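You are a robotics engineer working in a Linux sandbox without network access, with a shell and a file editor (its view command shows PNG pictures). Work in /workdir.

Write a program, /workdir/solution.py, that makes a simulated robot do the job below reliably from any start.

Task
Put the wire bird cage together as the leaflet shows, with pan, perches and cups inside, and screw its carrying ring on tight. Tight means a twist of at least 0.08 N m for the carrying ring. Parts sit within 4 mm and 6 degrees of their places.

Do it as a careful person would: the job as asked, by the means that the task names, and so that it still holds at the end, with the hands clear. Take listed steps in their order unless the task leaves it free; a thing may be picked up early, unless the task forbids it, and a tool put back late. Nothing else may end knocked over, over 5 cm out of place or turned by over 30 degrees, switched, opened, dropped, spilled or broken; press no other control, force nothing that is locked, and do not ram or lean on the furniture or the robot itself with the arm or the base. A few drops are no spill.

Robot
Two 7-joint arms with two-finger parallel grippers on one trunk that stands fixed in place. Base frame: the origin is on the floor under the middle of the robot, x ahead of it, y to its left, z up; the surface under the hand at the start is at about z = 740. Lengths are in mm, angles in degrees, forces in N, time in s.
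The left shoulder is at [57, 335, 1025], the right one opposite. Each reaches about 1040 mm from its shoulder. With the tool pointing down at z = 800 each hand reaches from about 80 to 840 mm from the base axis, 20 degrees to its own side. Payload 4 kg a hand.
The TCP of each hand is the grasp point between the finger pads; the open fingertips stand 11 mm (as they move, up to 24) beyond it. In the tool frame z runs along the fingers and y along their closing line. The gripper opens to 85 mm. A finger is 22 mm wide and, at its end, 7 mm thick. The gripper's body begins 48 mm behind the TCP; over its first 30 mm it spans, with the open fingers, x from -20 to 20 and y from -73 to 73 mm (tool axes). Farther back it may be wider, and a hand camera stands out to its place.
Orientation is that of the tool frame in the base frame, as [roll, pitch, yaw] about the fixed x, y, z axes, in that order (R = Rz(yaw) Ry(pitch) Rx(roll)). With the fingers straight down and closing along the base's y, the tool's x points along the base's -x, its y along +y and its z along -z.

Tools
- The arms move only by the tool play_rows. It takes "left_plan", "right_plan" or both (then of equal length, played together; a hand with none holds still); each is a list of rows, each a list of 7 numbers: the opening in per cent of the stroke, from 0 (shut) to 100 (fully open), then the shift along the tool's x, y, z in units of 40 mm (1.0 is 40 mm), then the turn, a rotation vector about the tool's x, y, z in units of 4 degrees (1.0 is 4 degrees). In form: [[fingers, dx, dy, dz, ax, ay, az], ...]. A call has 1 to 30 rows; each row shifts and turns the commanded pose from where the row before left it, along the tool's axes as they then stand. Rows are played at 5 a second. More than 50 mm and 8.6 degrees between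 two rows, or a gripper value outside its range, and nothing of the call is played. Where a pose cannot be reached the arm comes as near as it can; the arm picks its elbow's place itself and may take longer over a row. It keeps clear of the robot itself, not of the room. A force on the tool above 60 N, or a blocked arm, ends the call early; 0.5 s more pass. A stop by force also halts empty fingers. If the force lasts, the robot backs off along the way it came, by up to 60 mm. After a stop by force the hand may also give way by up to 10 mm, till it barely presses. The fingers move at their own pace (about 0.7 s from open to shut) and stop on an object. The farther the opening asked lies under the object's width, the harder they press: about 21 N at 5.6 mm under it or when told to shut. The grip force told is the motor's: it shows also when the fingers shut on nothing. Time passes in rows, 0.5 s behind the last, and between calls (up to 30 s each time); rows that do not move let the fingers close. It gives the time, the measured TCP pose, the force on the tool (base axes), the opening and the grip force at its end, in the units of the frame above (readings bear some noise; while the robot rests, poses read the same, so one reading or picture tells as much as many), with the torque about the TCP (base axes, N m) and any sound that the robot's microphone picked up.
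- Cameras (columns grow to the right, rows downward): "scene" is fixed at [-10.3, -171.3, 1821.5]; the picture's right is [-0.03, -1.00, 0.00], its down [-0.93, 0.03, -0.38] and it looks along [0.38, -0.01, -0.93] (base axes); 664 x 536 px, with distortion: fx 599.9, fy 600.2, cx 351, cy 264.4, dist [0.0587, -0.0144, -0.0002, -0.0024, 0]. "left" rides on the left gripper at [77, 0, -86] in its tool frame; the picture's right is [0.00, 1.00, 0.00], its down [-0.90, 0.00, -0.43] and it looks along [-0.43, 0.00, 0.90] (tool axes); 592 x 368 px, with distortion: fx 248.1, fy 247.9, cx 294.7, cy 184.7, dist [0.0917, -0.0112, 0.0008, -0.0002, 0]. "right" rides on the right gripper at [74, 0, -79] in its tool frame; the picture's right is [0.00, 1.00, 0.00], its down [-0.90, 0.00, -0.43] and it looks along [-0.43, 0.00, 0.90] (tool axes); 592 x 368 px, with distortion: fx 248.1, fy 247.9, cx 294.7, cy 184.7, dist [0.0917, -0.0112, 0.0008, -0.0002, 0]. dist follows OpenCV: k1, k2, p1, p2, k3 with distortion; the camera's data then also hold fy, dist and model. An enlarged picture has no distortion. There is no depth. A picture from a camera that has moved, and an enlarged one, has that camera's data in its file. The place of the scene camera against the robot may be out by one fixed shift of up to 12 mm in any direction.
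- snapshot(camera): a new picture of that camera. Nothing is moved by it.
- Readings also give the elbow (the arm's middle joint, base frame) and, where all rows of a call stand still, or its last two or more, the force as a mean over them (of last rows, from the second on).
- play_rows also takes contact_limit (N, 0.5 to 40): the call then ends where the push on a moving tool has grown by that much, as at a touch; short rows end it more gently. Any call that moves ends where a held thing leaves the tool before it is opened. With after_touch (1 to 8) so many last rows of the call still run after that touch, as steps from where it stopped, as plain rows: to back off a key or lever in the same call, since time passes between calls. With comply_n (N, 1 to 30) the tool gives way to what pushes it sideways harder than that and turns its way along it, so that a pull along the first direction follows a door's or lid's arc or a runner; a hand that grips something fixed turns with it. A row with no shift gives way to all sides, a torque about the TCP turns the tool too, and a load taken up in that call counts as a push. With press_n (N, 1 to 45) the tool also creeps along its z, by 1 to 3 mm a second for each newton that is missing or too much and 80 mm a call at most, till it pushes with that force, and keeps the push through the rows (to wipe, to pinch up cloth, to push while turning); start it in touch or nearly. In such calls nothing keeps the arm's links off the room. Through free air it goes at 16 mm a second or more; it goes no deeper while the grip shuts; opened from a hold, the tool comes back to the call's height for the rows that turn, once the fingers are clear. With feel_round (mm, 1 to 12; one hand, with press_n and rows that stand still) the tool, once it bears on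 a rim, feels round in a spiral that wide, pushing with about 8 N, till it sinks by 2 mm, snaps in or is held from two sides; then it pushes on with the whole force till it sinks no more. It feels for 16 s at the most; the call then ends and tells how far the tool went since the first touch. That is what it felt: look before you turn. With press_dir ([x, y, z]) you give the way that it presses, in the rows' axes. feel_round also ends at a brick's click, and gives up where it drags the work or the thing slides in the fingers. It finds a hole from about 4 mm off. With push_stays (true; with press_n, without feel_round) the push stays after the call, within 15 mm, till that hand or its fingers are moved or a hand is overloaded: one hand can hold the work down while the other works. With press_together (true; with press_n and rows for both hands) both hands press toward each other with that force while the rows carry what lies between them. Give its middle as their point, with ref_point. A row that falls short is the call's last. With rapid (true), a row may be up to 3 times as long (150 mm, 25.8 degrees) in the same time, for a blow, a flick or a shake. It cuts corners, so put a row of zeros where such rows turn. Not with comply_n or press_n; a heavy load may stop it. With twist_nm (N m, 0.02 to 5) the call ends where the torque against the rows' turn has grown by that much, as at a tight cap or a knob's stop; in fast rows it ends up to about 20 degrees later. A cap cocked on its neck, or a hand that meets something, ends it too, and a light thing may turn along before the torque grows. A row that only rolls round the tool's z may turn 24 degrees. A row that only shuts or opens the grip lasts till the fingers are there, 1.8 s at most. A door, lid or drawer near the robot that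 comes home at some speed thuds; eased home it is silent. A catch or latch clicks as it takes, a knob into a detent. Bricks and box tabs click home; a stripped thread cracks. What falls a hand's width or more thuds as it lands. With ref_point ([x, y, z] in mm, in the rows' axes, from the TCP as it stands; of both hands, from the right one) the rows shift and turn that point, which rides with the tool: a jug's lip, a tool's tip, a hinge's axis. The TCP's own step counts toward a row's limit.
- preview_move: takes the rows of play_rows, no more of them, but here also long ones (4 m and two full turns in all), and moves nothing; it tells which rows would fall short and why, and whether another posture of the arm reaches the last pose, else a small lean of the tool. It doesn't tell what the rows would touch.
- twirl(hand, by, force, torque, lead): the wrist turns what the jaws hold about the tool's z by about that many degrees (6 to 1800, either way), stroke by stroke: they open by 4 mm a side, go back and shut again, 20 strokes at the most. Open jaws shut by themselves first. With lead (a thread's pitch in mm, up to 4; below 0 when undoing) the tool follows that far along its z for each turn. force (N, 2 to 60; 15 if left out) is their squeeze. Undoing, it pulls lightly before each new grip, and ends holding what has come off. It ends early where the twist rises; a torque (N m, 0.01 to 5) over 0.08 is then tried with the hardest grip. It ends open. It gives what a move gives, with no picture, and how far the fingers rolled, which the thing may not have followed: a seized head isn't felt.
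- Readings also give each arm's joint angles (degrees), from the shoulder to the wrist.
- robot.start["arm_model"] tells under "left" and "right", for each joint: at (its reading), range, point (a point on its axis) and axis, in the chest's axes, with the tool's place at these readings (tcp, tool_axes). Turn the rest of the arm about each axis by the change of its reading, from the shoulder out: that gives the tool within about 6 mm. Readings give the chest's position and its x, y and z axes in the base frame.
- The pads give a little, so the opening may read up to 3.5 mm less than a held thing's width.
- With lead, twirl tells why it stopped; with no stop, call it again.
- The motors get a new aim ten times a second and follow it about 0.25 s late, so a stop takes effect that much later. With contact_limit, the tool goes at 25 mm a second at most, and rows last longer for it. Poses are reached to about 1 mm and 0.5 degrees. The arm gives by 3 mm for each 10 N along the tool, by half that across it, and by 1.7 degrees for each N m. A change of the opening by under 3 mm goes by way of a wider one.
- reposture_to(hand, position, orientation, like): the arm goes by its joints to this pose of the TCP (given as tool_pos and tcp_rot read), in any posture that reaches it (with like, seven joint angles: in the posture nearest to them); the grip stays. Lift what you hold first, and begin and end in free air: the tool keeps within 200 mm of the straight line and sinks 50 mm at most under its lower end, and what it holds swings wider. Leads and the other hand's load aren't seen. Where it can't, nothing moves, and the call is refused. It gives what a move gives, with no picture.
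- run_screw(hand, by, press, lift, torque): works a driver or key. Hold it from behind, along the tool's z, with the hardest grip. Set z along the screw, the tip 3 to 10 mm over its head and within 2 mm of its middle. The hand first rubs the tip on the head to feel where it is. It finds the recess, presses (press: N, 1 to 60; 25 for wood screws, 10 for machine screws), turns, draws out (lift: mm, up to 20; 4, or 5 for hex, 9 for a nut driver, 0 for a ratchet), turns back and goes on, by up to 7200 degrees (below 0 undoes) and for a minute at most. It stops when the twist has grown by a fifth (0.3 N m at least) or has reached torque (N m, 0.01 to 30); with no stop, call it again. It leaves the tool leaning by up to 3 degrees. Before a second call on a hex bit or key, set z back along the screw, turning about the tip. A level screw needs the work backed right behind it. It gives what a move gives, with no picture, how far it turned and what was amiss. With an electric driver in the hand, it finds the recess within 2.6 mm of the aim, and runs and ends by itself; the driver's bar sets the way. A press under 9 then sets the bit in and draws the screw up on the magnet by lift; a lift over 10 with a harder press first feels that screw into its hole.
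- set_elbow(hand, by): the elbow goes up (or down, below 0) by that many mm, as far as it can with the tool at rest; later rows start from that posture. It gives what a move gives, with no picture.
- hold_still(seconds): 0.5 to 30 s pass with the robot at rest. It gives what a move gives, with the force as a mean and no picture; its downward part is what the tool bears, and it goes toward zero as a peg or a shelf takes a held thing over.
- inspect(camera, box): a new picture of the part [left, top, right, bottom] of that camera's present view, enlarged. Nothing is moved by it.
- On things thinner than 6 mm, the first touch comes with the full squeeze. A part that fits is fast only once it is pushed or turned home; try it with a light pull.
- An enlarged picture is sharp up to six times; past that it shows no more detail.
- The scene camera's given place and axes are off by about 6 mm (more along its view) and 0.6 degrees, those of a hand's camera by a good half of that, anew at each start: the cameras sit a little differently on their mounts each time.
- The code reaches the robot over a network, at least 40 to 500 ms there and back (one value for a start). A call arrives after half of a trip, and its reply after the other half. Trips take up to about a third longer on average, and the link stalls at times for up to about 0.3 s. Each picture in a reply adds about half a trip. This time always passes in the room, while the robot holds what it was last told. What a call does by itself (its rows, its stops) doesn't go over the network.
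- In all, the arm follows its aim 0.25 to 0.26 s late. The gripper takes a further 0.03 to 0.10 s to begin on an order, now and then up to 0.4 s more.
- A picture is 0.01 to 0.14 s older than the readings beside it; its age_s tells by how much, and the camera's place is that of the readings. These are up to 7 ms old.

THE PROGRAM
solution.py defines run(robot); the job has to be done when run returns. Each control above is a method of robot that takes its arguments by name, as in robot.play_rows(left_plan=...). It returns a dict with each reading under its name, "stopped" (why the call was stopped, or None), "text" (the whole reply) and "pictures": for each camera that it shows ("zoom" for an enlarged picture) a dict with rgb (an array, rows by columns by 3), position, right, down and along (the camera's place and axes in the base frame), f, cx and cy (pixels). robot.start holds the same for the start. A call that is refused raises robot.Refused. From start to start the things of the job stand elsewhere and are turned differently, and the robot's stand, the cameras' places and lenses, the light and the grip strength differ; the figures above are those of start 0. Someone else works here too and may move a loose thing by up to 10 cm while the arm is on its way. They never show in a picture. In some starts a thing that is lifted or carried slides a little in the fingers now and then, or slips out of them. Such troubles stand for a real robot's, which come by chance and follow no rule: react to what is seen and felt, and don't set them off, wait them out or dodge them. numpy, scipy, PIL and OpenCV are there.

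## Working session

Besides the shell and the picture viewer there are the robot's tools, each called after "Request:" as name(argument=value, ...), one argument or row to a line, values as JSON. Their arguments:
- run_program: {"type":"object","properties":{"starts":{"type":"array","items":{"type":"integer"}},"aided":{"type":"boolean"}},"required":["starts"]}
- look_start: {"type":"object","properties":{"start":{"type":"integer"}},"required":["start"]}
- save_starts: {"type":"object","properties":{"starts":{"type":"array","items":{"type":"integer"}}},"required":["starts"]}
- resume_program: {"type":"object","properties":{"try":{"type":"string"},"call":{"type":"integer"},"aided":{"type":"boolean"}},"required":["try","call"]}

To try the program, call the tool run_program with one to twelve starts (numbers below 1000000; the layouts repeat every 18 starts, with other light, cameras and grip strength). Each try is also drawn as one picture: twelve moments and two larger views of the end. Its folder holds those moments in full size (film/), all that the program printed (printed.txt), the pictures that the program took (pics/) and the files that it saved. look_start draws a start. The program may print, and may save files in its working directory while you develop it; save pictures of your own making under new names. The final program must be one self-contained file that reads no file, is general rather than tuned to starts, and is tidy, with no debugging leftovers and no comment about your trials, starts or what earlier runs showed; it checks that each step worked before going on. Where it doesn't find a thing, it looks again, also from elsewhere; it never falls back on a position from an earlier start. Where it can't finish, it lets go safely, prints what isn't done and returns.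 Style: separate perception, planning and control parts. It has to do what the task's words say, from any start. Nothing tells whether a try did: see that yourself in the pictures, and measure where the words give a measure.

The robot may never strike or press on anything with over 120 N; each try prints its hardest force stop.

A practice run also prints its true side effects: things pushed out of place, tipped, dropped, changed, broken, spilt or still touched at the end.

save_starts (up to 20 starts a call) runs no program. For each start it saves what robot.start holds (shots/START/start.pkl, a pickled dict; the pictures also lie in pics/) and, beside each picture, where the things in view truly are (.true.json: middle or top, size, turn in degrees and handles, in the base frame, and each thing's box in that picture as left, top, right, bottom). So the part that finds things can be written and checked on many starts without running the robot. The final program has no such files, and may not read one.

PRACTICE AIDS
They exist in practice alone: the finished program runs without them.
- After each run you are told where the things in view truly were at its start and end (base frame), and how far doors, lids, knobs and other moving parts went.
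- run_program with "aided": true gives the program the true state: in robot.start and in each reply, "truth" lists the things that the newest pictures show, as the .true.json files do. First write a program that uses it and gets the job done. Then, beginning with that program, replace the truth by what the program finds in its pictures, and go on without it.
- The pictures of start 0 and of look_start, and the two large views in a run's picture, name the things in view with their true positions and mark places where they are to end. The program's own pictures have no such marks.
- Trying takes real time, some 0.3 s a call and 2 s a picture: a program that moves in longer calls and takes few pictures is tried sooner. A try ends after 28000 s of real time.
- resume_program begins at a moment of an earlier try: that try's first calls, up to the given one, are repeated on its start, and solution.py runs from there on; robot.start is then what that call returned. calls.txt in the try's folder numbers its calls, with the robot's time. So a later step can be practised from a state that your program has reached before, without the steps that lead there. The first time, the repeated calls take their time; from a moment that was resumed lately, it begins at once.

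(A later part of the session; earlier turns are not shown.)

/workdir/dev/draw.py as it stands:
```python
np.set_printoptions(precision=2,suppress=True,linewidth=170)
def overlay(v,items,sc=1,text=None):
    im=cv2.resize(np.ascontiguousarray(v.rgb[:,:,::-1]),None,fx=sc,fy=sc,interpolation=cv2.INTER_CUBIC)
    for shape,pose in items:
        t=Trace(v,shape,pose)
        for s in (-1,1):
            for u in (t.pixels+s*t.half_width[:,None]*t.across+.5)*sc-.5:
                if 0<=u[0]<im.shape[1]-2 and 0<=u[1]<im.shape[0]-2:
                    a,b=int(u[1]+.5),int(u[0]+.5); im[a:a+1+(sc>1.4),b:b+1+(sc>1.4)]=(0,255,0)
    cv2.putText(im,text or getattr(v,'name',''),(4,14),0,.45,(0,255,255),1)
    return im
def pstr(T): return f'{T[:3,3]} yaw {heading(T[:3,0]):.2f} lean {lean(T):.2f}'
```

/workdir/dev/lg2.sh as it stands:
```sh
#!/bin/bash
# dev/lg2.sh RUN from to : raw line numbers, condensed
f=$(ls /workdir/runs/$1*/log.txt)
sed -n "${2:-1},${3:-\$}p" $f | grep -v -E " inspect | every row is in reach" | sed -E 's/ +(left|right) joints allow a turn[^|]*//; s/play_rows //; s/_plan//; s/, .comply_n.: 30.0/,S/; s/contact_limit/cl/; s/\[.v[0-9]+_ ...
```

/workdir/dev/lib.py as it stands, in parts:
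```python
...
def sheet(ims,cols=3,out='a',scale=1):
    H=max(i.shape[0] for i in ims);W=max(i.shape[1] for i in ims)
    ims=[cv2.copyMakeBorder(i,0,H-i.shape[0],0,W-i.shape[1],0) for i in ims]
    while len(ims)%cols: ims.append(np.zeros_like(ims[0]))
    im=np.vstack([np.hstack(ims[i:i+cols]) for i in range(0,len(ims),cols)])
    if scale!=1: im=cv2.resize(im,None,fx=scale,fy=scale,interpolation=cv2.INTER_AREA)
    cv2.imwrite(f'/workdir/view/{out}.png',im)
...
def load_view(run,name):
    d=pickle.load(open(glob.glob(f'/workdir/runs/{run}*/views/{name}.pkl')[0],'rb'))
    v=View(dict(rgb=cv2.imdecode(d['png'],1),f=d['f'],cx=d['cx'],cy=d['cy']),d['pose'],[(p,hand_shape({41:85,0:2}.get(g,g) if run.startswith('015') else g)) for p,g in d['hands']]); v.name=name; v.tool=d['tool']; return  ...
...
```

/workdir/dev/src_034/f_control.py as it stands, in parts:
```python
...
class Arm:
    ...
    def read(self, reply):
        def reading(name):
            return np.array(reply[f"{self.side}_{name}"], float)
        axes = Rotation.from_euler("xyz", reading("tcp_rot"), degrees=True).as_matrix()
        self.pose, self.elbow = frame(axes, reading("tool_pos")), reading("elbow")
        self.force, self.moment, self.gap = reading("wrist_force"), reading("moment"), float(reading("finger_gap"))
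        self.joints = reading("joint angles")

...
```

```bash
cd /workdir; n=$(grep -n ">> screw_on" runs/034_start100/log.txt | head -1 | cut -d: -f1); W=200 dev/lg2.sh 034_start100 $n | head -90
```

```text
>> screw_on cpu 113
331 642.3 {right: 27}  r [384.2, -169.4, 1036.0] [-179.8, -0.5, 116.4] F[-0.2, 0.3, -1.5] gap 4.0
  fit 109 RING q=0.82 n=148 [ 383.79 -168.77  997.95] yaw -63.54 lean 3.74 moved [-1.13 -0.26  1.85  0.04  3.48  0.13] c332r
  fit 110 ROOF q=0.87 n=1119 [ 382.67 -171.66  890.17] yaw -78.39 lean 0.03 moved [ 1.31 -0.57  0.99  0.08  0.08  0.02] c333r
334 645.5 {right: 3,S}  r [381.8, -170.7, 1018.9] [-179.7, 3.2, 116.7] F[0.1, 0.0, -0.4] gap 4.0
335 647.0 {right: 3,S, cl: 3}  r [382.6, -169.5, 1011.4] [-179.8, 3.1, 116.7] F[-1.0, -0.1, -1.4] gap 4.0 STOP r3 touch
336 648.8 {right: 4, press_n: 5}  r [382.6, -169.7, 1011.0] [-179.9, 3.1, 116.7] F[-0.6, -0.9, 4.3] gap 4.0
337 654.4 {right: 18, press_n: 5, twist_nm: 0.15}  r [383.8, -172.6, 1010.7] [-179.9, 3.4, -63.4] F[0.3, -0.4, 5.7] gap 4.0
## stroke 6.52 [ 0.3 -0.4  5.7] [-0.03  0.04  0.01] 4.0
338 656.4 {right: 1}  r [383.6, -172.7, 1010.7] [180.0, 3.4, -63.6] F[-1.6, 0.5, 1.1] gap 49.9
339 659.8 {right: 9}  r [382.1, -169.5, 1009.1] [-179.9, 3.2, 116.8] F[-0.1, -0.2, 0.1] gap 49.9
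340 661.5 {right: 1}  r [382.2, -169.4, 1009.9] [-180.0, 3.2, 116.9] F[0.0, -0.5, 2.6] gap 4.1
341 667.1 {right: 18, press_n: 5, twist_nm: 0.15}  r [384.6, -173.3, 1009.5] [179.9, 3.6, -63.5] F[0.2, 1.1, 4.2] gap 4.1
## stroke 6.13 [0.2 1.1 4.2] [ 0.   -0.11 -0.03] 4.1
342 669.1 {right: 1}  r [384.7, -173.7, 1009.4] [179.9, 3.5, -63.5] F[-0.1, -0.6, 0.2] gap 49.5
343 672.5 {right: 9}  r [382.6, -169.4, 1006.3] [180.0, 2.8, 117.1] F[-1.0, -0.1, 0.2] gap 49.5
344 674.2 {right: 1}  r [382.7, -169.0, 1009.4] [-180.0, 2.9, 116.9] F[-1.7, 0.1, 5.4] gap 4.2
345 679.9 {right: 18, press_n: 5, twist_nm: 0.15}  r [385.3, -174.2, 1009.1] [-180.0, 3.4, -62.9] F[0.0, 0.4, 6.4] gap 4.2
## stroke 5.85 [0.  0.4 6.4] [ 0.02 -0.01  0.01] 4.2
346 681.9 {right: 1}  r [385.1, -174.2, 1009.1] [-180.0, 3.4, -63.0] F[0.5, -0.4, -0.5] gap 50.6
347 685.2 {right: 9}  r [382.6, -169.8, 1006.6] [-179.9, 2.8, 117.1] F[0.5, -0.2, -0.2] gap 50.8
348 687.0 {right: 1}  r [382.5, -168.9, 1009.1] [-179.9, 2.9, 116.9] F[-0.2, -0.1, 4.7] gap 4.1
349 692.6 {right: 18, press_n: 5, twist_nm: 0.15}  r [385.2, -174.0, 1008.4] [-179.9, 3.1, -62.7] F[-1.5, -0.9, 4.4] gap 4.1
## stroke 5.16 [-1.5 -0.9  4.4] [0.   0.   0.01] 4.1
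350 694.6 {right: 1}  r [385.1, -173.9, 1008.5] [-179.9, 3.1, -62.7] F[0.7, 0.0, 0.0] gap 49.7
351 698.0 {right: 9}  r [382.1, -168.9, 1006.2] [180.0, 3.0, 117.4] F[-0.1, -0.9, -0.1] gap 49.7
352 699.5 {right: 1}  r [382.4, -168.4, 1008.5] [180.0, 3.0, 117.1] F[-0.7, 0.4, 5.0] gap 4.1
353 705.1 {right: 18, press_n: 5, twist_nm: 0.15}  r [385.0, -174.6, 1007.9] [179.8, 2.8, -63.2] F[-0.7, -2.9, 7.7] gap 4.1
## stroke 4.55 [-0.7 -2.9  7.7] [ 0.07 -0.13  0.01] 4.1
354 707.0 {right: 1}  r [384.8, -174.6, 1007.9] [179.9, 2.9, -63.3] F[0.8, -0.3, -0.2] gap 50.3
355 710.4 {right: 9}  r [381.9, -167.9, 1005.1] [-180.0, 2.9, 117.0] F[-1.1, -0.4, 0.7] gap 50.3
356 712.1 {right: 1}  r [381.5, -167.5, 1008.0] [180.0, 3.0, 117.0] F[0.2, 0.1, 5.3] gap 4.1
357 717.6 {right: 18, press_n: 5, twist_nm: 0.15}  r [386.0, -174.8, 1007.3] [179.8, 3.1, -63.1] F[-3.4, -0.7, 5.9] gap 4.1
## stroke 3.86 [-3.4 -0.7  5.9] [0.27 0.03 0.01] 4.1
358 719.6 {right: 1}  r [386.0, -174.7, 1007.2] [179.9, 3.1, -63.1] F[0.6, -0.8, 0.6] gap 50.3
359 723.1 {right: 9}  r [381.6, -167.9, 1005.7] [180.0, 3.0, 116.8] F[0.0, -1.3, -0.2] gap 50.3
360 724.8 {right: 1}  r [381.7, -167.3, 1007.5] [-180.0, 3.4, 116.9] F[-0.8, 0.3, 2.9] gap 4.0
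361 730.4 {right: 18, press_n: 5, twist_nm: 0.15}  r [385.9, -174.5, 1006.9] [179.8, 3.9, -62.8] F[-2.0, -1.4, 6.5] gap 4.0
## stroke 3.3 [-2.  -1.4  6.5] [ 0.06 -0.14  0.02] 4.0
362 732.5 {right: 1}  r [385.7, -174.5, 1006.9] [179.9, 3.9, -62.7] F[-0.7, 0.4, 0.5] gap 50.3
363 735.9 {right: 9}  r [382.4, -168.1, 1004.6] [-179.8, 3.1, 117.1] F[0.7, 0.3, -0.6] gap 50.3
364 737.6 {right: 1}  r [382.1, -167.7, 1006.7] [-179.9, 3.1, 117.0] F[-0.8, -0.4, 5.5] gap 4.3
365 743.2 {right: 18, press_n: 5, twist_nm: 0.15}  r [385.7, -173.9, 1006.4] [-180.0, 3.7, -62.9] F[-1.3, 1.2, 6.7] gap 4.3
## stroke 3.04 [-1.3  1.2  6.7] [0.   0.03 0.02] 4.3
366 745.1 {right: 1}  r [385.7, -174.2, 1006.3] [-180.0, 3.7, -63.0] F[0.0, 1.1, 0.0] gap 49.6
367 748.6 {right: 9}  r [382.4, -168.2, 1003.5] [179.9, 2.9, 117.1] F[0.4, -0.9, -0.2] gap 49.6
368 750.2 {right: 1}  r [382.3, -167.6, 1006.1] [179.9, 3.0, 116.9] F[-1.3, -0.9, 6.1] gap 3.6
369 755.9 {right: 18, press_n: 5, twist_nm: 0.15}  r [386.0, -174.3, 1005.8] [179.9, 3.6, -63.1] F[-1.0, -1.6, 3.9] gap 3.6
## stroke 2.77 [-1.  -1.6  3.9] [ 0.05 -0.02 -0.02] 3.6
370 757.8 {right: 1}  r [385.8, -174.2, 1005.7] [-180.0, 3.7, -63.1] F[0.0, 0.7, 0.1] gap 49.8
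371 761.2 {right: 9}  r [383.6, -167.6, 1003.3] [179.9, 2.9, 117.5] F[-0.2, 0.3, 0.0] gap 49.8
372 762.9 {right: 1}  r [383.0, -168.0, 1005.7] [-179.7, 3.0, 117.2] F[-3.0, -2.5, 5.8] gap 3.8
373 768.5 {right: 18, press_n: 5, twist_nm: 0.15}  r [385.3, -173.5, 1005.3] [-179.9, 3.3, -62.5] F[-0.9, 1.5, 3.4] gap 3.8
## stroke 2.39 [-0.9  1.5  3.4] [-0.01  0.07  0.05] 3.8
374 770.7 {right: 1}  r [385.1, -173.6, 1005.3] [-180.0, 3.2, -62.6] F[-0.7, -0.4, 0.4] gap 50.3
375 774.2 {right: 9}  r [382.8, -167.3, 1003.1] [-179.6, 2.8, 117.5] F[-0.3, 0.0, 0.4] gap 51.0
376 775.9 {right: 1}  r [382.5, -167.2, 1005.4] [-179.8, 2.8, 117.2] F[-1.9, -0.9, 5.7] gap 4.1
377 781.5 {right: 18, press_n: 5, twist_nm: 0.15}  r [385.6, -174.0, 1004.7] [-180.0, 2.6, -62.7] F[0.5, -1.1, 4.4] gap 4.1
## stroke 1.68 [ 0.5 -1.1  4.4] [ 0.   -0.02  0.06] 4.1
378 783.5 {right: 1}  r [385.5, -174.1, 1004.7] [180.0, 2.7, -62.6] F[0.3, -0.2, 0.2] gap 49.8
379 786.9 {right: 9}  r [383.1, -167.3, 1001.7] [-180.0, 2.9, 117.3] F[0.2, -0.5, 0.1] gap 49.8
380 788.7 {right: 1}  r [382.6, -166.9, 1004.6] [-180.0, 3.0, 117.0] F[-1.6, 0.5, 4.9] gap 3.9
381 794.5 {right: 18, press_n: 5, twist_nm: 0.15}  r [385.8, -174.1, 1004.3] [179.9, 3.0, -61.4] F[-0.5, -1.1, 0.1] gap 3.9 STOP r18 the torque grew by the amount asked; the commanded pose is now the 
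382 796.3 {right: 4, press_n: 5}  r [386.0, -173.6, 1004.3] [180.0, 2.9, -62.8] F[-0.4, -1.1, 5.1] gap 3.9
383 798.0 {right: 4, press_n: 5}  r [386.0, -173.6, 1004.3] [-179.9, 2.9, -64.5] F[-1.4, -2.6, 5.3] gap 3.9
## stroke 1.37 [-1.4 -2.6  5.3] [0.   0.01 0.37] 3.9
384 799.9 {right: 1}  r [386.1, -173.2, 1004.5] [-179.9, 3.0, -64.5] F[-0.5, -0.1, -0.3] gap 39.8
385 802.1 {right: 6,S}  r [386.2, -173.6, 1074.8] [-179.9, 2.9, -65.0] F[0.4, 0.2, -0.3] gap 39.8
>> check cpu 114
  fit 111 RING q=0.96 n=279 [ 384.13 -170.16  966.31] yaw -63.76 lean 0.37 moved [ 0.74 -0.64 -1.23 -0.45 -0.09  0.41] c386r
## check carrying ring 0.96 [ 0.74 -0.64 -1.23 -0.45 -0.09  0.41]
## DONE call 386 t 802.1 real 1873
>> stand_down cpu 115
388 807.7 {left: 16}  l [481.0, 502.1, 1141.1] [179.7, -0.1, -0.1] F[0.3, 0.1, -0.6] gap 85.0
390 811.5 {right: 11}  r [476.0, -501.4, 1141.7] [-179.7, 0.4, -0.8] F[1.1, -0.5, 0.2] gap 39.8
```

```bash
cd /workdir; W=220 dev/lg2.sh 034_start101 615 700
```

```text
369 713.1 {left: 22}  l [478.8, 500.9, 1141.0] [179.9, 0.0, -0.1] F[0.2, 0.5, 0.3] gap 35.9
371 719.4 {right: 20}  r [446.6, 36.3, 848.8] [179.8, -0.1, 30.1] F[0.5, -0.6, -0.7] gap 35.8
  fit 119 RING q=0.91 n=258 [447.61  36.57 752.34] yaw -148.96 lean 0.06 moved [-0.04 -0.77  1.72 -0.36 -0.04  0.88] c372r
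373 721.6 {right: 4,S}  r [447.8, 36.4, 820.8] [179.9, -0.2, 31.0] F[-0.1, -0.2, -0.2] gap 35.8
374 722.6 {right: 1,S}  r [447.8, 36.7, 819.4] [179.9, -0.2, 31.0] F[-0.3, 0.6, 1.0] gap 35.8
375 724.6 {right: 5,S, cl: 4}  r [447.0, 36.7, 790.4] [179.9, -0.1, 31.0] F[-0.8, 0.4, 0.0] gap 35.8
376 726.0 {right: 1}  r [447.1, 36.7, 790.9] [179.9, -0.2, 31.0] F[-0.2, 0.9, -0.7] gap 3.9
377 727.8 {right: 5,S}  r [447.9, 36.2, 837.1] [179.9, -0.2, 31.0] F[0.0, 0.1, -0.1] gap 3.9
>> screw_on cpu 138
379 733.8 {right: 18}  r [481.8, -165.2, 1034.1] [179.8, -0.2, 107.2] F[0.6, -0.7, -0.6] gap 3.7
  fit 120 RING q=0.73 n=164 [ 481.11 -163.3   996.81] yaw -72.39 lean 1.80 moved [-1.66 -0.54  1.27 -1.1   1.49  0.39] c380r
  fit 121 RING q=0.78 n=163 [ 480.92 -162.82  998.06] yaw -71.50 lean 1.69 moved [-2.17 -0.58  2.52 -1.46  0.95  1.27] c380r
  fit 122 RING q=0.71 n=142 [ 482.99 -167.41 1003.19] yaw -71.18 lean 15.99 moved [-0.53  0.05  7.47 -0.16 -3.97  1.56] c380r
  fit 123 RING q=0.77 n=158 [ 480.97 -163.25  996.36] yaw -72.73 lean 3.03 moved [ 3.03 -0.66  0.89  0.74 -9.05  0.06] c380r
  fit 124 RING q=0.79 n=165 [ 481.   -163.06  997.47] yaw -71.35 lean 1.87 moved [-1.89 -0.58  7.93 -1.54  1.16  1.43] c380r
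  fit 125 RING q=0.66 n=177 [ 480.37 -159.26  994.96] yaw -71.29 lean 2.85 moved [-9.35 -0.07  7.08 -0.15  9.19  1.52] c380r
  fit 126 RING q=0.67 n=171 [ 477.76 -152.17  991.94] yaw -71.28 lean 15.46 moved [-8.56 -0.45  0.04 -1.25  3.45  1.42] c380r
  fit 127 ROOF q=0.90 n=1174 [ 480.92 -164.36  890.36] yaw -148.13 lean 0.21 moved [-0.41  0.06  1.42  0.32 -0.29 -0.25] c381r
382 737.4 {right: 2,S}  r [480.9, -165.1, 1018.9] [179.0, 1.0, 106.7] F[-0.3, -0.7, -0.3] gap 3.7
383 738.7 {right: 3,S, cl: 3}  r [480.6, -164.9, 1013.6] [179.4, 0.9, 106.7] F[1.3, -0.7, -0.2] gap 3.7 STOP r3 touch
384 740.3 {right: 4, press_n: 5}  r [480.7, -164.7, 1013.5] [179.3, 0.9, 106.7] F[0.0, -0.9, 4.2] gap 3.7
385 746.2 {right: 3, press_n: 4, feel_round: 2.5}  r [481.3, -163.9, 1013.3] [179.5, 1.0, 106.7] F[0.4, -0.4, -0.6] gap 3.7 STOP r3 it sank and bears again, or is held from two sides; the commanded pose is now the measur
!! Setback: the carrying ring does not go onto the stud.
>> recover cpu 141
386 747.6 {right: 3,S}  r [481.7, -163.3, 1033.9] [179.3, 1.0, 106.7] F[0.9, 0.5, -1.6] gap 3.7
>> screw_on cpu 141
388 749.0 {right: 1}  r [480.8, -165.0, 1033.4] [178.8, 1.4, 106.7] F[0.2, -0.2, -1.9] gap 3.7
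  fit 128 RING q=0.87 n=161 [ 481.02 -163.47  996.45] yaw -71.98 lean 0.23 moved [-0.42  0.11  0.37 -0.16  0.21  0.89] c389r
  fit 129 ROOF q=0.58 n=1180 [ 480.64 -167.93  889.88] yaw -148.51 lean 0.25 moved [ 2.13  2.87 -0.5  -0.42  0.09 -0.38] c390r
!! Setback: the base is not where it was.
>> recover cpu 141
>> find base cpu 141
392 755.0 {right: 16}  r [480.6, -500.6, 1141.3] [-179.9, -0.2, 0.0] F[-0.2, -1.6, -2.5] gap 3.7
393  preview_move {left: 25}   left hand would fall short: row 23, 24, 25 (row 23: joint 6, 7 at its end (1 is at the shoulder); short by 29.0 mm and 7.0 degrees; another posture of the arm reaches the last pose)
395 760.0 {left: 15}  l [489.6, -36.4, 1006.2] [179.8, 6.4, 83.7] F[0.1, -0.8, -0.6] gap 85.0
398 768.5 {left: 30}  l [368.1, -148.0, 1005.3] [-176.1, 3.7, -142.7] F[0.4, 0.3, -0.4] gap 85.0
399 770.6 {left: 6}  l [348.3, -167.1, 1005.9] [180.0, 6.3, -180.0] F[-0.3, 0.3, -0.7] gap 85.0
  fit 130 BASE q=0.74 n=1200 [ 481.89 -164.87  741.33] yaw 31.92 lean 0.31 moved [ 0.89 -0.51 -1.02  0.18 -0.45  0.04] c396l
>> examine base  cpu 143
402 774.1 {left: 5}  l [348.9, -139.9, 1088.2] [-179.8, 6.5, 167.6] F[0.0, 0.2, -0.5] gap 85.0
405 782.3 {left: 30}  l [437.6, -57.9, 1087.4] [174.6, 1.6, 34.7] F[0.4, 0.6, 0.5] gap 85.0
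406 784.9 {left: 9}  l [462.3, -35.4, 1086.8] [179.7, 6.5, 95.8] F[-0.7, 0.1, 0.6] gap 85.0
  fit 131 BASE q=0.77 n=1200 [ 482.1  -165.12  741.37] yaw 32.08 lean 0.24 moved [ 0.05 -0.33  0.04 -0.02  0.08  0.17] c403l
  fit 132 BASE q=0.76 n=1200 [ 482.03 -165.18  741.32] yaw 32.06 lean 0.16 moved [ 0.17 -1.13 -1.25 -0.02 -0.16  0.08] c403l
  fit 133 BASE q=0.37 n=1200 [ 478.54 -187.81  739.35] yaw 50.81 lean 0.03 moved [ 1.94 -2.18 -0.01  0.01 -0.03  0.16] c403l
  fit 134 BASE q=0.45 n=1200 [ 518.15 -166.37  747.01] yaw 122.24 lean 0.30 moved [-3.09  0.03 -1.56 -0.28  0.12  1.27] c403l
  fit 135 BASE q=0.36 n=1200 [ 488.87 -187.3   749.16] yaw 98.00 lean 0.16 moved [-0.65  0.65  0.2   0.05  0.15  1.71] c403l
>> screw_on cpu 147
409 792.5 {left: 15}  l [477.5, 499.4, 1140.5] [179.7, 0.1, 0.0] F[0.2, 0.3, 0.4] gap 85.0
411 796.9 {right: 16}  r [481.0, -166.6, 1032.4] [178.3, 1.3, 105.8] F[0.1, 0.2, -2.1] gap 3.7
  fit 136 RING q=0.83 n=161 [ 481.56 -164.86  995.59] yaw -72.36 lean 0.19 moved [-0.06  0.03  0.13 -0.1  -0.22  0.51] c412r
  fit 137 ROOF q=0.56 n=1181 [ 480.5  -169.65  889.65] yaw -149.25 lean 0.72 moved [ 3.14  2.99  0.29  0.06  0.48 -1.34] c413r
!! Setback: the base is not where it was.
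>> recover cpu 148
>> put_down  cpu 148
415 804.8 {right: 19}  r [445.8, 40.3, 834.6] [178.3, 1.0, 28.7] F[0.1, 2.9, 1.5] gap 8.8
  fit 138 RING q=0.34 n=179 [449.18  39.4  797.56] yaw -149.59 lean 1.58 moved [-0.77  1.43 -0.24  1.18  0.56 -0.14] c416r
  fit 139 RING q=0.34 n=174 [449.48  39.57 797.82] yaw -149.60 lean 1.83 moved [-1.12  1.44  0.02  1.18  0.98 -0.16] c416r
  fit 140 RING q=0.30 n=183 [448.27  38.82 796.52] yaw -150.11 lean 7.71 moved [-4.46  1.59 -0.44  1.58  4.19 -0.37] c416r
  fit 141 RING q=0.53 n=110 [446.86  38.32 800.87] yaw -149.21 lean 6.05 moved [ 5.68  1.06  3.46  0.25 -6.23 -0.08] c416r
  fit 142 RING q=0.28 n=188 [450.21  39.65 791.88] yaw -149.77 lean 2.57 moved [-1.9   1.56  0.07  1.29  1.86 -0.35] c416r
  fit 143 RING q=0.32 n=160 [444.77  36.51 791.87] yaw -150.07 lean 11.47 moved [-0.19  1.65  0.05  1.61  0.38 -0.29] c416r
```

```bash
cd /workdir; W=200 dev/lg2.sh 034_start107 570 640; grep -n -E "^(>>|##|!!)" runs/034_start105/log.txt | cut -c1-170 | head -80
```

```text
>> choose  cpu 137
## plan carrying ring right grip 0 cost 0.08 from [ 432.6  -649.36  742.45] yaw 143.49 lean 0.26 to [  0.   0. 224.] yaw 105.00 lean 0.00
>> pick cpu 137
339 695.6 {right: 18}  r [434.0, -650.2, 840.6] [-180.0, -0.2, -36.4] F[0.6, 0.0, 0.3] gap 35.8
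  fit 115 RING q=0.92 n=251 [ 431.71 -649.67  742.09] yaw 144.20 lean 0.51 moved [ 0.53  0.78 -0.36  0.29  0.08  0.7 ] c340r
341 698.0 {right: 4,S}  r [431.7, -649.0, 809.7] [179.6, -0.5, -35.8] F[0.2, -0.5, 0.5] gap 35.8
342 700.1 {right: 5,S, cl: 4}  r [432.1, -649.4, 780.1] [179.6, -0.5, -35.8] F[-0.5, -0.2, 0.4] gap 35.8
343 701.6 {right: 1}  r [432.6, -649.3, 781.5] [179.6, -0.6, -35.8] F[0.3, 0.3, 2.0] gap 3.8
344 703.5 {right: 5,S}  r [432.1, -649.2, 826.3] [179.6, -0.6, -35.8] F[0.1, -0.4, -0.7] gap 3.8
>> screw_on cpu 138
346 710.5 {right: 24}  r [566.6, -161.2, 1032.5] [-179.5, -0.2, 107.1] F[0.4, 0.0, -1.0] gap 3.8
  fit 116 RING q=0.79 n=154 [ 566.25 -161.21  995.  ] yaw -71.98 lean 1.95 moved [-0.87 -0.55  1.9  -1.44  0.29  0.92] c347r
  fit 117 RING q=0.91 n=166 [ 565.5  -158.06 1001.64] yaw -71.61 lean 2.55 moved [-4.08 -0.4   8.55 -0.77 -2.12  1.25] c347r
  fit 118 RING q=0.89 n=165 [ 565.54 -158.42 1000.99] yaw -71.48 lean 2.62 moved [-7.1  -0.47  8.88 -0.84  9.93  1.47] c347r
  fit 119 RING q=0.86 n=159 [ 565.83 -159.76  997.93] yaw -71.54 lean 1.83 moved [  1.73  -0.55   4.94  -1.46 -12.16   1.21] c347r
  fit 120 RING q=0.84 n=164 [ 565.17 -156.79  988.95] yaw -71.06 lean 4.51 moved [-5.39 -0.23  1.87 -0.11  4.55  1.87] c347r
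  fit 121 RING q=0.71 n=112 [ 570.3  -170.35  992.62] yaw -71.47 lean 17.44 moved [ 4.95  0.65  3.88  1.22 -5.34  1.27] c347r
  fit 122 RING q=0.79 n=143 [ 568.65 -165.79  985.36] yaw -71.42 lean 2.28 moved [ 9.55  0.48 -0.12  0.44 -9.63  1.54] c347r
  fit 123 ROOF q=0.86 n=1140 [ 567.72 -165.23  890.18] yaw 92.12 lean 0.11 moved [-2.43 -0.04  1.57  0.06 -0.01 -0.13] c348r
349 714.5 {right: 3,S}  r [568.2, -168.6, 1014.3] [179.1, -2.4, 106.4] F[-0.2, 0.2, 3.0] gap 3.8
350 715.6 {right: 1,S}  r [568.2, -168.9, 1014.3] [179.0, -2.5, 106.4] F[-2.2, 1.2, 5.8] gap 3.8
351 716.8 {right: 1,S}  r [568.3, -169.7, 1014.2] [178.8, -2.8, 106.3] F[-2.9, 0.9, 10.9] gap 3.8
352 717.9 {right: 1,S}  r [568.3, -169.9, 1014.1] [178.7, -2.9, 106.3] F[-2.7, 2.4, 13.3] gap 3.8
353 719.0 {right: 1,S}  r [568.8, -169.4, 1014.2] [179.5, -2.4, 105.9] F[-4.1, 0.5, 16.7] gap 3.8
354 720.1 {right: 1,S}  r [568.8, -169.6, 1014.2] [179.2, -2.5, 105.9] F[-3.0, 1.2, 19.6] gap 3.8
355 721.2 {right: 1,S}  r [568.8, -169.7, 1014.2] [179.1, -2.5, 105.9] F[-3.4, 0.5, 24.6] gap 3.8
356 722.3 {right: 1,S}  r [569.0, -169.6, 1014.1] [179.1, -2.5, 105.9] F[-4.5, -0.5, 28.9] gap 3.8
357 723.5 {right: 3,S, cl: 3}  r [570.6, -169.7, 1014.1] [178.9, -2.5, 105.8] F[-0.6, -0.5, 0.2] gap 3.8 STOP r2 touch
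358 725.2 {right: 4, press_n: 5}  r [570.1, -169.5, 1014.0] [178.8, -2.5, 105.9] F[-0.5, -0.2, 4.3] gap 3.8
359 735.7 {right: 3, press_n: 4, feel_round: 2.5}  r [567.7, -163.9, 1011.3] [-179.9, -2.1, 105.6] F[0.6, 1.0, 0.9] gap 3.8 STOP r3 it sank and bears again, or is held from two sides; the commanded po
!! Setback: the carrying ring does not go onto the stud.
>> recover cpu 140
360 737.2 {right: 3,S}  r [567.4, -164.3, 1031.2] [-179.8, -2.1, 105.6] F[0.4, -0.3, -1.9] gap 3.8
>> screw_on cpu 140
362 738.7 {right: 1}  r [568.7, -169.0, 1026.1] [179.6, -2.5, 105.7] F[0.1, 0.7, -1.5] gap 3.8
  fit 124 RING q=0.94 n=159 [ 567.92 -164.63  996.21] yaw -73.05 lean 0.72 moved [ 0.14  0.06  0.81  0.1  -0.77 -0.  ] c363r
  fit 125 ROOF q=0.61 n=1141 [ 568.08 -165.89  891.18] yaw 92.32 lean 0.90 moved [-0.67 -0.33  1.01  0.29 -0.82  0.2 ] c364r
365 741.7 {right: 2,S}  r [569.7, -172.7, 1015.2] [179.4, -4.1, 106.2] F[0.1, 0.4, 3.1] gap 3.8
366 742.8 {right: 1,S}  r [569.7, -172.7, 1015.1] [179.3, -4.1, 106.2] F[-1.1, -1.1, 8.8] gap 3.8
367 744.0 {right: 1,S}  r [569.7, -172.6, 1015.1] [179.3, -4.0, 106.2] F[-2.3, -3.0, 14.4] gap 3.8
368 745.0 {right: 1,S}  r [569.8, -172.6, 1015.1] [179.2, -4.0, 106.2] F[-3.0, -3.9, 20.1] gap 3.8
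369 746.1 {right: 1,S}  r [569.8, -172.5, 1015.1] [179.1, -4.0, 106.1] F[-1.9, -5.3, 23.8] gap 3.8
370 747.2 {right: 1,S}  r [569.8, -172.5, 1015.1] [179.1, -4.0, 106.1] F[-1.9, -6.7, 28.8] gap 3.8
371 748.2 {right: 1,S}  r [569.8, -172.4, 1015.1] [179.0, -4.0, 106.1] F[-2.8, -5.7, 32.6] gap 3.8
372 749.3 {right: 1,S}  r [569.8, -171.9, 1013.9] [178.9, -3.9, 106.1] F[-2.4, -6.5, 38.0] gap 3.8
373 750.5 {right: 3,S, cl: 3}  r [570.8, -172.2, 1014.2] [179.2, -4.0, 106.1] F[0.4, -1.1, 0.8] gap 3.8 STOP r2 touch
374 752.2 {right: 4, press_n: 5}  r [570.8, -172.2, 1014.2] [179.2, -4.0, 106.1] F[-0.7, -0.9, 3.7] gap 3.8
375 769.3 {right: 3, press_n: 4, feel_round: 2.5}  r [571.7, -170.9, 1014.5] [179.0, -3.9, 106.2] F[0.5, -1.4, 2.1] gap 3.8| the right tool went since the first touch: [1.1, 1.1, 0.3]
!! Setback: the carrying ring does not go onto the stud.
>> recover cpu 141
376 770.8 {right: 3,S}  r [571.8, -170.2, 1033.4] [178.5, -3.8, 105.3] F[0.0, -0.3, -2.1] gap 3.8
>> screw_on cpu 141
378 772.3 {right: 1}  r [569.8, -171.6, 1025.6] [179.1, -3.9, 105.2] F[0.1, -1.0, -1.5] gap 3.8
  fit 126 RING q=0.91 n=151 [ 569.23 -167.21  995.65] yaw -73.32 lean 0.73 moved [ 0.76 -0.11 -0.17 -0.33  0.02  0.26] c379r
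  fit 127 ROOF q=0.58 n=1141 [ 566.32 -164.45  889.03] yaw 90.36 lean 1.51 moved [ 1.48  1.69 -2.19  0.8  -0.1  -1.96] c380r
!! Setback: the base is not where it was.
>> recover cpu 142
>> put_down  cpu 142
382 780.9 {right: 24}  r [423.8, -644.3, 818.9] [-179.0, -5.3, -38.9] F[0.9, 2.0, 8.0] gap 9.4
1:>> calibrate cpu 1
4:## calibrated True
5:>> calibrate cpu 1
8:## calibrated True
9:>> survey cpu 1
31:>> take_stock cpu 13
73:>> search cup    cpu 30
74:>> examine cup  cpu 33
86:>> search cup    cpu 35
87:>> examine cup  cpu 38
99:>> search carrying ring    cpu 41
100:>> examine carrying ring  cpu 45
112:## thing leaflet [730.87 -41.39 735.71] yaw -96.60 lean 0.00
113:## thing base [443.72 -68.53 740.36] yaw 96.03 lean 0.34
114:## thing rack [423.23 238.19 740.66] yaw -90.69 lean 0.39
115:## thing door wall [309.09 274.82 750.23] yaw -90.79 lean 4.34
116:## thing ringed wall [383.57 274.12 750.3 ] yaw -90.72 lean 5.81
117:## thing long wall [479.25 273.31 749.79] yaw -90.78 lean 4.19
118:## thing long wall [547.38 284.39 753.02] yaw -91.13 lean 7.04
119:## thing perch [342.68 167.09 764.51] yaw -90.74 lean 90.01
120:## thing perch [341.94 124.03 764.48] yaw -90.79 lean 89.85
121:## thing roof [ 567.62 -446.24  750.56] yaw 153.34 lean 4.22
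122:## thing pan [ 297.69 -382.84  749.74] yaw 99.62 lean 0.06
123:## thing cup [ 292.01 -111.98  740.55] yaw 4.02 lean 0.25
124:## thing cup [ 326.19 -618.5   740.88] yaw -12.66 lean 0.14
125:## thing carrying ring [ 504.65 -612.14  741.44] yaw 57.45 lean 0.07
126:>> choose  cpu 49
127:## plan pan right grip 0 cost 1.60 from [ 297.69 -382.84  749.74] yaw 99.62 lean 0.06 to [ 0.  0. 14.] yaw 180.00 lean 0.00
128:>> pick cpu 49
137:>> set_in cpu 49
164:>> lower cpu 57
167:## landed [-0.34  0.43  0.76  0.04 -0.03 -0.04] [0.5 1.  1.3]
171:## centre 0.92 [-1.13 -0.46 -0.  ]
175:>> check cpu 57
179:## check pan 0.98 [-0.65 -3.91 -0.32 -0.36  0.11 -0.2 ]
192:## check pan 0.95 [ 0.05 -3.35 -1.11 -0.34  0.46 -0.31]
193:!! Setback: the pan does not sit in its place.
194:>> recover cpu 59
195:>> find pan cpu 59
203:>> examine pan  cpu 60
215:>> choose  cpu 63
216:## plan pan left grip 1 cost 0.95 from [441.22 -69.04 755.89] yaw -83.82 lean 0.53 to [ 0.  0. 14.] yaw 180.00 lean 0.00
217:>> pick cpu 63
228:>> set_in cpu 65
248:>> lower cpu 72
251:## landed [-0.01 -0.07  0.44  0.17  0.15  0.13] [-1.  -0.1  3.6]
255:## centre 0.99 [ 2.53 -0.52 -0.  ]
262:## centre 0.98 [ 1.6  -0.47 -0.  ]
269:>> check cpu 73
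273:## check pan 0.99 [ 0.02  0.66  0.88 -1.02  0.49  0.24]
274:## DONE call 144 t 240.6 real 613
275:>> choose  cpu 73
276:## plan long wall left grip 4 cost 0.49 from [547.38 284.39 753.02] yaw -91.13 lean 7.04 to [ 0. 70. 14.] yaw 180.00 lean 0.00
277:>> pick cpu 74
286:>> set_in cpu 74
307:>> lower cpu 80
309:## felt at [  0.48  -0.76 140.73   0.33  -0.46   0.16]
314:## landed [-5.47 -1.66 -1.95  0.15 -0.46  2.56] [-1.   5.2  0.3]
318:>> check cpu 80
334:!! Setback: the base is not where it was.
335:>> recover cpu 83
337:>> find base cpu 83
345:>> search base    cpu 84
346:>> examine base  cpu 85
358:>> check cpu 90
362:## check long wall 0.26 [-2.66  1.82  0.17 -0.47 -0.57  0.04]
373:## check long wall 0.19 [ 1.02  3.1  -1.16 -0.22  0.48 -0.01]
374:!! Setback: the long wall does not sit in its place.
375:>> recover cpu 92
376:>> find long wall cpu 92
389:>> search long wall    cpu 96
390:>> examine long wall  cpu 99
410:>> choose  cpu 108
411:## plan long wall left grip 4 cost 0.50 from [479.25 273.31 749.79] yaw -90.78 lean 4.19 to [ 0. 70. 14.] yaw 180.00 lean 0.00
412:>> pick cpu 108
421:>> set_in cpu 109
443:>> lower cpu 115
451:## landed [-0.08 -0.55  2.88 -0.14 -0.09  0.01] [-0.4  0.   2.5]
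452:## stuck [-0.08 -0.55  2.88 -0.14 -0.09  0.01]
466:>> lower cpu 119
```

```bash
cd /workdir; J=1 W=250 dev/lg2.sh 034_start105 275 375
```

```text
>> choose  cpu 73
## plan long wall left grip 4 cost 0.49 from [547.38 284.39 753.02] yaw -91.13 lean 7.04 to [ 0. 70. 14.] yaw 180.00 lean 0.00
>> pick cpu 74
146 244.2 {left: 10}  l [508.8, 269.0, 957.6] [174.7, 4.7, -90.9] F[0.0, -0.1, 0.5] gap 27.9 J[9, 28, -1, 86, 5, 71, 78]
  fit 79 LONG_WALL q=0.69 n=600 [548.72 286.33 749.82] yaw -90.50 lean 4.58 moved [-1.68  1.59 -3.22  0.49 -4.48  0.25] c147l
148 246.5 {left: 6,S}  l [563.2, 284.7, 919.7] [175.4, 0.8, -90.8] F[-0.3, -0.1, 0.2] gap 27.9 J[4, 36, -2, 80, 2, 69, 84]
149 248.2 {left: 5,S, cl: 4}  l [559.8, 284.7, 892.7] [175.4, 0.8, -90.8] F[0.2, 0.0, -0.9] gap 27.9 J[4, 37, -2, 83, 2, 64, 84]
150 249.2 {left: 1}  l [559.7, 284.9, 892.9] [175.7, 0.4, -90.8] F[1.0, 0.2, 0.2] gap 2.3 J[3, 37, -3, 83, 2, 64, 84]
151 250.8 {left: 5,S}  l [559.8, 284.6, 937.9] [175.8, 0.4, -90.8] F[0.3, -0.1, -0.3] gap 2.3 J[3, 34, -3, 79, 2, 71, 84]
>> set_in cpu 74
153 256.9 {left: 18}  l [373.5, -77.9, 1058.7] [-179.2, -0.7, -84.3] F[-0.5, -0.3, -1.5] gap 2.3 J[47, 28, -9, 67, 5, 84, 28]
155 259.5 {right: 6}  r [488.8, -203.6, 1059.5] [179.5, 29.4, -48.2] F[0.1, 0.8, 0.3] gap 85.2 J[0, 32, -3, 68, -21, 100, -51]
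  fit 80 LONG_WALL q=0.85 n=600 [376.86 -80.9  916.2 ] yaw -84.40 lean 1.46 moved [ 2.08  1.03  0.75  0.28 -0.44 -0.4 ] c156r
  fit 81 BASE q=0.87 n=600 [445.32 -70.31 741.79] yaw 95.94 lean 0.55 moved [ 0.09 -0.44  3.02  0.28 -0.44 -0.07] c156r
157 261.1 {left: 2,S}  l [374.2, -76.2, 1046.5] [-179.6, 0.0, -83.7] F[-0.5, 0.1, 0.2] gap 2.3 J[47, 29, -9, 68, 5, 83, 28]
161 265.3 {right: 11}  r [318.5, -240.8, 1064.4] [179.8, 29.3, -108.2] F[1.1, 0.4, -0.7] gap 85.2 J[-7, -11, 6, 120, -30, 71, -85]
  fit 82 LONG_WALL q=0.93 n=1601 [375.06 -78.   903.04] yaw -83.77 lean 0.79 moved [-0.45 -0.82 -0.71 -0.06 -0.19  0.13] c158r
  fit 83 BASE q=0.96 n=1501 [443.43 -69.66 741.12] yaw 96.07 lean 0.14 moved [ 0.85  1.82 -0.65  0.36 -0.25  0.13] c158r
164 268.4 {left: 1,S}  l [373.1, -75.1, 1047.6] [-179.6, 0.0, -83.7] F[-0.6, -0.2, -0.4] gap 2.3 J[47, 29, -9, 69, 5, 83, 28]
165 269.2 {left: 1,S}  l [371.9, -75.6, 1048.1] [-179.6, 0.0, -83.8] F[-0.1, 0.5, -0.5] gap 2.3 J[47, 29, -9, 69, 5, 83, 28]
166 270.0 {left: 1,S}  l [373.6, -76.2, 1046.9] [-179.6, 0.0, -83.7] F[0.0, 0.0, -1.0] gap 2.3 J[47, 29, -9, 68, 5, 83, 28]
167 270.8 {left: 1,S}  l [372.1, -75.7, 1048.3] [-179.6, -0.1, -83.8] F[-0.1, -0.2, 0.1] gap 2.3 J[47, 28, -9, 69, 5, 83, 28]
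>> lower cpu 80
168 272.0 {left: 4,S, cl: 3}  l [371.9, -76.0, 1039.3] [-179.6, 0.0, -83.8] F[0.3, -0.5, -0.2] gap 2.3 J[47, 29, -9, 70, 5, 81, 28] STOP r4 touch
## felt at [  0.48  -0.76 140.73   0.33  -0.46   0.16]
169 289.2 {left: 3, press_n: 4, feel_round: 3}  l [371.3, -75.7, 1031.7] [-179.5, -0.6, -81.8] F[-0.5, 1.6, 3.1] gap 2.3 J[47, 28, -9, 72, 5, 79, 26]| the left tool went since the first touch: [-1.2, 0.3, -7.0]
170 291.2 {left: 7,S}  l [370.7, -71.1, 918.3] [-179.7, -0.2, -81.3] F[0.0, 5.4, 2.0] gap 2.5 J[47, 34, -9, 85, 6, 62, 24]
171 292.5 {left: 3,S, cl: 6}  l [370.9, -70.6, 899.8] [-179.8, -0.1, -81.3] F[-1.4, 4.8, 1.2] gap 2.5 J[47, 35, -9, 87, 6, 59, 24]
172 294.3 {left: 6, press_n: 4}  l [370.9, -70.5, 896.6] [-179.8, 0.0, -81.4] F[-1.0, 5.2, 0.3] gap 2.5 J[47, 35, -9, 87, 6, 58, 24]
## landed [-5.47 -1.66 -1.95  0.15 -0.46  2.56] [-1.   5.2  0.3]
173 295.1 {left: 1,S}  l [370.2, -72.8, 898.0] [-179.8, 0.2, -81.5] F[-1.4, 2.4, -0.8] gap 2.5 J[47, 35, -9, 86, 6, 59, 24]
174 296.1 {left: 1}  l [371.1, -73.8, 899.3] [-179.7, 0.1, -81.5] F[-0.6, 0.8, 0.9] gap 23.0 J[47, 35, -9, 86, 6, 59, 24]
175 297.7 {left: 5,S}  l [370.9, -74.0, 956.7] [-179.7, 0.1, -81.5] F[0.6, 0.1, -0.1] gap 23.0 J[47, 32, -10, 81, 6, 68, 24]
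>> check cpu 80
  fit 84 BASE q=0.24 n=600 [441.62 -69.12 741.64] yaw 97.11 lean 0.08 moved [ 0.73  1.75  0.52 -0.05 -0.1   1.04] c176r
  fit 85 BASE q=0.37 n=600 [431.76 -67.72 741.29] yaw 98.67 lean 0.20 moved [ 3.16 11.41  0.18 -0.14 -0.02  2.6 ] c176r
178 303.0 {left: 17}  l [479.6, 496.4, 1143.8] [179.8, -0.2, 0.3] F[-0.3, 1.0, 0.1] gap 23.0 J[-6, 20, 24, 66, -8, 96, 29]
180 305.4 {right: 8}  r [437.5, -166.6, 1039.3] [179.9, 6.1, -72.1] F[0.1, -0.1, 0.5] gap 85.2 J[11, 15, -10, 91, -4, 74, -92]
184 309.2 {right: 12}  r [507.5, -72.3, 1039.1] [179.8, 6.4, 0.0] F[-0.2, -0.6, 0.1] gap 85.2 J[17, 36, -23, 61, 10, 91, -37]
  fit 86 BASE q=0.16 n=1200 [441.96 -69.42 741.79] yaw 95.92 lean 0.13 moved [ 0.39  1.44  0.67  0.03 -0.01 -0.15] c182r
  fit 87 BASE q=0.17 n=1200 [448.46 -69.3  739.85] yaw 100.32 lean 0.33 moved [-0.17 -5.04 -1.27  0.34 -0.1   4.25] c182r
!! Setback: the base is not where it was.
>> recover cpu 83
187 311.6 {left: 1}  l [479.5, 496.0, 1143.8] [179.9, -0.2, 0.2] F[0.7, 0.4, 0.3] gap 28.0 J[-6, 20, 24, 66, -8, 96, 28]
>> find base cpu 83
189 313.7 {right: 6}  r [557.8, -122.8, 997.4] [179.6, 6.6, -24.2] F[0.3, 0.5, 0.0] gap 85.2 J[12, 39, -17, 62, 6, 85, -50]
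192 317.4 {right: 12}  r [428.9, -195.9, 996.9] [179.9, 6.3, -96.5] F[0.0, 0.2, -0.4] gap 85.2 J[12, 13, -4, 102, -6, 63, -110]
  fit 88 BASE q=0.21 n=1200 [440.26 -68.77 742.35] yaw 96.31 lean 0.13 moved [ 1.22  3.06  1.23  0.13 -0.19  0.24] c190r
>> search base    cpu 84
>> examine base  cpu 85
195 321.3 {right: 5}  r [436.1, -231.5, 1078.8] [-179.9, 6.2, -84.6] F[-0.4, -0.4, -0.6] gap 85.2 J[7, 10, -3, 89, -6, 80, -94]
198 325.1 {right: 12}  r [514.6, -123.2, 1093.5] [179.6, -1.7, -12.3] F[0.0, -0.1, 0.1] gap 85.2 J[16, 26, -16, 65, 8, 89, -43]
  fit 89 BASE q=0.84 n=1200 [ 427.85 -101.94  741.52] yaw 108.70 lean 0.23 moved [-0.49 -1.92  3.06 -0.13  0.18 -0.3 ] c196r
  fit 90 BASE q=0.84 n=1200 [ 427.86 -101.94  741.51] yaw 108.70 lean 0.23 moved [ 1.73 -0.08 -1.99 -0.14  0.18  0.03] c196r
  fit 91 BASE q=0.29 n=1200 [ 397.71 -124.89  738.3 ] yaw 93.85 lean 0.15 moved [-0.65 -1.14  0.94  0.12 -0.09  0.85] c196r
  fit 92 BASE q=0.29 n=1200 [ 427.76 -100.9   746.31] yaw -1.99 lean 0.12 moved [ 1.41  1.72  0.97 -0.12 -0.03 -2.08] c196r
  fit 93 BASE q=0.29 n=1200 [ 418.66 -112.7   741.54] yaw 35.54 lean 0.25 moved [ 2.22  0.63  1.63 -0.04 -0.24  0.97] c196r
>> check cpu 90
  fit 94 BASE q=0.83 n=600 [ 428.33 -102.06  742.09] yaw 108.72 lean 0.32 moved [-0.26 -0.42  0.57 -0.08  0.06  0.02] c200r
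  fit 95 LONG_WALL q=0.26 n=600 [ 362.84 -121.38  755.99] yaw -71.24 lean 0.85 moved [-2.66  1.82  0.17 -0.47 -0.57  0.04] c200r
## check long wall 0.26 [-2.66  1.82  0.17 -0.47 -0.57  0.04]
202 331.7 {right: 5}  r [485.1, -155.1, 1037.5] [180.0, 6.3, -24.2] F[-0.1, -0.2, 0.1] gap 85.2 J[9, 26, -16, 76, 2, 83, -49]
206 335.5 {right: 12}  r [464.5, -40.9, 1037.3] [179.8, 6.5, 47.7] F[0.2, 0.2, 1.3] gap 85.2 J[21, 35, -30, 65, 17, 91, 0]
  fit 96 BASE q=0.87 n=1200 [ 427.85 -101.96  741.31] yaw 108.75 lean 0.21 moved [ 0.25  0.43 -0.78  0.05 -0.1   0.02] c204r
  fit 97 LONG_WALL q=0.19 n=1200 [ 364.78 -124.4   753.97] yaw -71.26 lean 0.34 moved [ 1.02  3.1  -1.16 -0.22  0.48 -0.01] c203r
## check long wall 0.19 [ 1.02  3.1  -1.16 -0.22  0.48 -0.01]
!! Setback: the long wall does not sit in its place.
>> recover cpu 92
```

```bash
cd /workdir; ls runs/034_start107/fits | sed -n 110,130p; ls runs/034_start107/ runs/034_start105/film; sed -n 120,135p src/b_shapes.py; sed -n 205,220p src/b_shapes.py
```

```text
054_LONG_WALL.jpg
055.pkl
055_LONG_WALL.jpg
056.pkl
056_BASE.jpg
057.pkl
057_LONG_WALL.jpg
058.pkl
058_BASE.jpg
059.pkl
059_BASE.jpg
060.pkl
060_LONG_WALL.jpg
061.pkl
061_LONG_WALL.jpg
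062.pkl
062_LONG_WALL.jpg
063.pkl
063_BASE.jpg
064.pkl
064_LONG_WALL.jpg
runs/034_start105/film:
00_0s.png
01_61s.png
02_112s.png
03_166s.png
04_238s.png
05_382s.png
06_543s.png
07_871s.png
08_1048s.png
09_1245s.png
10_1572s.png
11_1848s.png

runs/034_start107/:
calls.txt
film
film.png
fits
log.txt
pics
printed.txt
solution.py
views
FLOOR_Z = 14.0
POST_TOP = 156.0
WALL_AT = (100.0, 70.0)

# A wall's frame: origin in the middle of its lower edge, x along it, y toward the inside of the cage.
WALL_HEIGHT, WIRE, BAR, BAR_PITCH = 140.0, 1.5, 0.8, 13.32
HOOK_X, HOOK_Y, PERCH_Z = 40.0, 7.8, 91.0
HOLDER_X, HOLDER_Y, HOLDER_Z = 30.0, 22.7, 100.0

CUP_RADIUS, CUP_STEP, CUP_HEIGHT = 18.5, 16.0, 32.0
NUT_RADIUS, NUT_HEIGHT, LOOP_Z = 12.0, 12.0, 31.0
HUB_RADIUS, HUB_TOP, STUD_TOP = 12.5, 76.0, 85.0
PAN_HALF, PAN_HEIGHT = (90.3, 60.2), 18.0
BOARD_TOP = 9.0


def cup_shape():
    lines = circle(10.8) + circle(CUP_RADIUS, shift(z=CUP_STEP))
    lines += circle(CUP_RADIUS, shift(z=CUP_HEIGHT)) + circle(16.1, shift(z=CUP_HEIGHT))
    return Shape(lines, profile=[(10.8, 0), (14.7, 8), (14.7, CUP_STEP), (CUP_RADIUS, CUP_STEP),
                                 (CUP_RADIUS, CUP_HEIGHT)])


def ring_shape():
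    """A knurled nut under a loop that stands in its x-z plane."""
    lines = circle(NUT_RADIUS) + circle(NUT_RADIUS, shift(z=NUT_HEIGHT))
    lines += circle(16, shift(z=LOOP_Z) @ turn(X, 90), 2.2)
    return Shape(lines, profile=[(NUT_RADIUS, 0), (NUT_RADIUS, NUT_HEIGHT), (5, 15)])


def perch_shape():
    """A rod along z, with its origin in the middle."""
```

```bash
cd /workdir; ls runs/034_start105/views | grep -E "c1(5[6-9]|6[0-9]|7[0-9]|8[0-9]|9[0-9])|c20[0-9]" | tr '\n' ' '; cat dev/mont.py; cat dev/lib.py
```

```text
v052_c156r.pkl v053_c158r.pkl v054_c159r.pkl v055_c162r.pkl v056_c163r.pkl v057_c176r.pkl v059_c182r.pkl v061_c186r.pkl v062_c190r.pkl v063_c193r.pkl v064_c196r.pkl v065_c199r.pkl v066_c200r.pkl v067_c203r.pkl v068_c204r.pkl v069_c207r.pkl v070_c208r.pkl import sys,glob,numpy as np,cv2,os
# usage: mont.py out cols scale rot files...
out,cols,scale,rot=sys.argv[1],int(sys.argv[2]),float(sys.argv[3]),int(sys.argv[4])
ims=[]
for f in sys.argv[5:]:
    im=cv2.imread(f)
    if rot: im=im[::-1,::-1].copy()
    im=cv2.resize(im,None,fx=scale,fy=scale,interpolation=cv2.INTER_CUBIC if scale>1 else cv2.INTER_AREA)
    cv2.putText(im,os.path.basename(f)[:-4],(4,im.shape[0]-6),0,0.45,(0,255,255),1)
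    ims.append(im)
H=max(i.shape[0] for i in ims);W=max(i.shape[1] for i in ims)
ims=[cv2.copyMakeBorder(i,0,H-i.shape[0],0,W-i.shape[1],0) for i in ims]
while len(ims)%cols: ims.append(np.zeros_like(ims[0]))
cv2.imwrite(out,np.vstack([np.hstack(ims[i:i+cols]) for i in range(0,len(ims),cols)]))
import sys,pickle,glob,time,os,json
for f in sorted(glob.glob('/workdir/src/[a-z]_*.py')): exec(compile(open(f).read(),f,'exec'))
exec(open('/workdir/dev/draw.py').read())
def sheet(ims,cols=3,out='a',scale=1):
    H=max(i.shape[0] for i in ims);W=max(i.shape[1] for i in ims)
    ims=[cv2.copyMakeBorder(i,0,H-i.shape[0],0,W-i.shape[1],0) for i in ims]
    while len(ims)%cols: ims.append(np.zeros_like(ims[0]))
    im=np.vstack([np.hstack(ims[i:i+cols]) for i in range(0,len(ims),cols)])
    if scale!=1: im=cv2.resize(im,None,fx=scale,fy=scale,interpolation=cv2.INTER_AREA)
    cv2.imwrite(f'/workdir/view/{out}.png',im)
NOM=frame(Rotation.from_rotvec([-19.98,-20.0,88.37],degrees=True).as_matrix(),[76.8,0,-86.1])
def oldv(run,pats,cam,mount=NOM):
    out=[]
    for p in pats:
        for f in sorted(glob.glob(f'/workdir/runs/{run}/{p}*.pkl')):
            d=pickle.load(open(f,'rb')); p_,R=d['tool'][cam]; T=frame(R,p_)
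            v=View(d,T@mount,[(T,hand_shape(85))]); v.name=os.path.basename(f)[:-4]; v.tool=T; out.append(v)
    return out
def load_view(run,name):
    d=pickle.load(open(glob.glob(f'/workdir/runs/{run}*/views/{name}.pkl')[0],'rb'))
    v=View(dict(rgb=cv2.imdecode(d['png'],1),f=d['f'],cx=d['cx'],cy=d['cy']),d['pose'],[(p,hand_shape({41:85,0:2}.get(g,g) if run.startswith('015') else g)) for p,g in d['hands']]); v.name=name; v.tool=d['tool']; return v
def load_fit(run,n):
    d=pickle.load(open(glob.glob(f'/workdir/runs/{run}*/fits/{n:03d}.pkl')[0],'rb'))
    d['views']=[load_view(run,v) for v in d['views']]; d['name']=d['shape']; d['shape']=globals()[d['shape']]
    d['others']=[(p,globals()[k]) for p,k in d['others'] if k in globals()]; return d
def fk_points(start,side,J):
    m=start['arm_model'][side]; T=frame(np.array(start['chest axes']).T,start['chest position']); pts=[]
    for a,j,p,ax in zip(m['at'],J,m['point'],m['axis']):
        pts.append(carry(T,p)); T=T@shift(*p)@turn(unit(ax),j-a)@shift(*-np.array(p))
    return pts+[carry(T,m['tcp'])]
```

```bash
cd /workdir/dev; python3 - <<'PYEOF'
exec(open('lib.py').read())
ims=[load_view('034_start105',n).rgb for n in ['v053_c158r','v054_c159r','v055_c162r','v056_c163r','v057_c176r','v059_c182r','v062_c190r','v064_c196r']]
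sheet(ims,2,'a')
PYEOF
```

```text
(no output)
```

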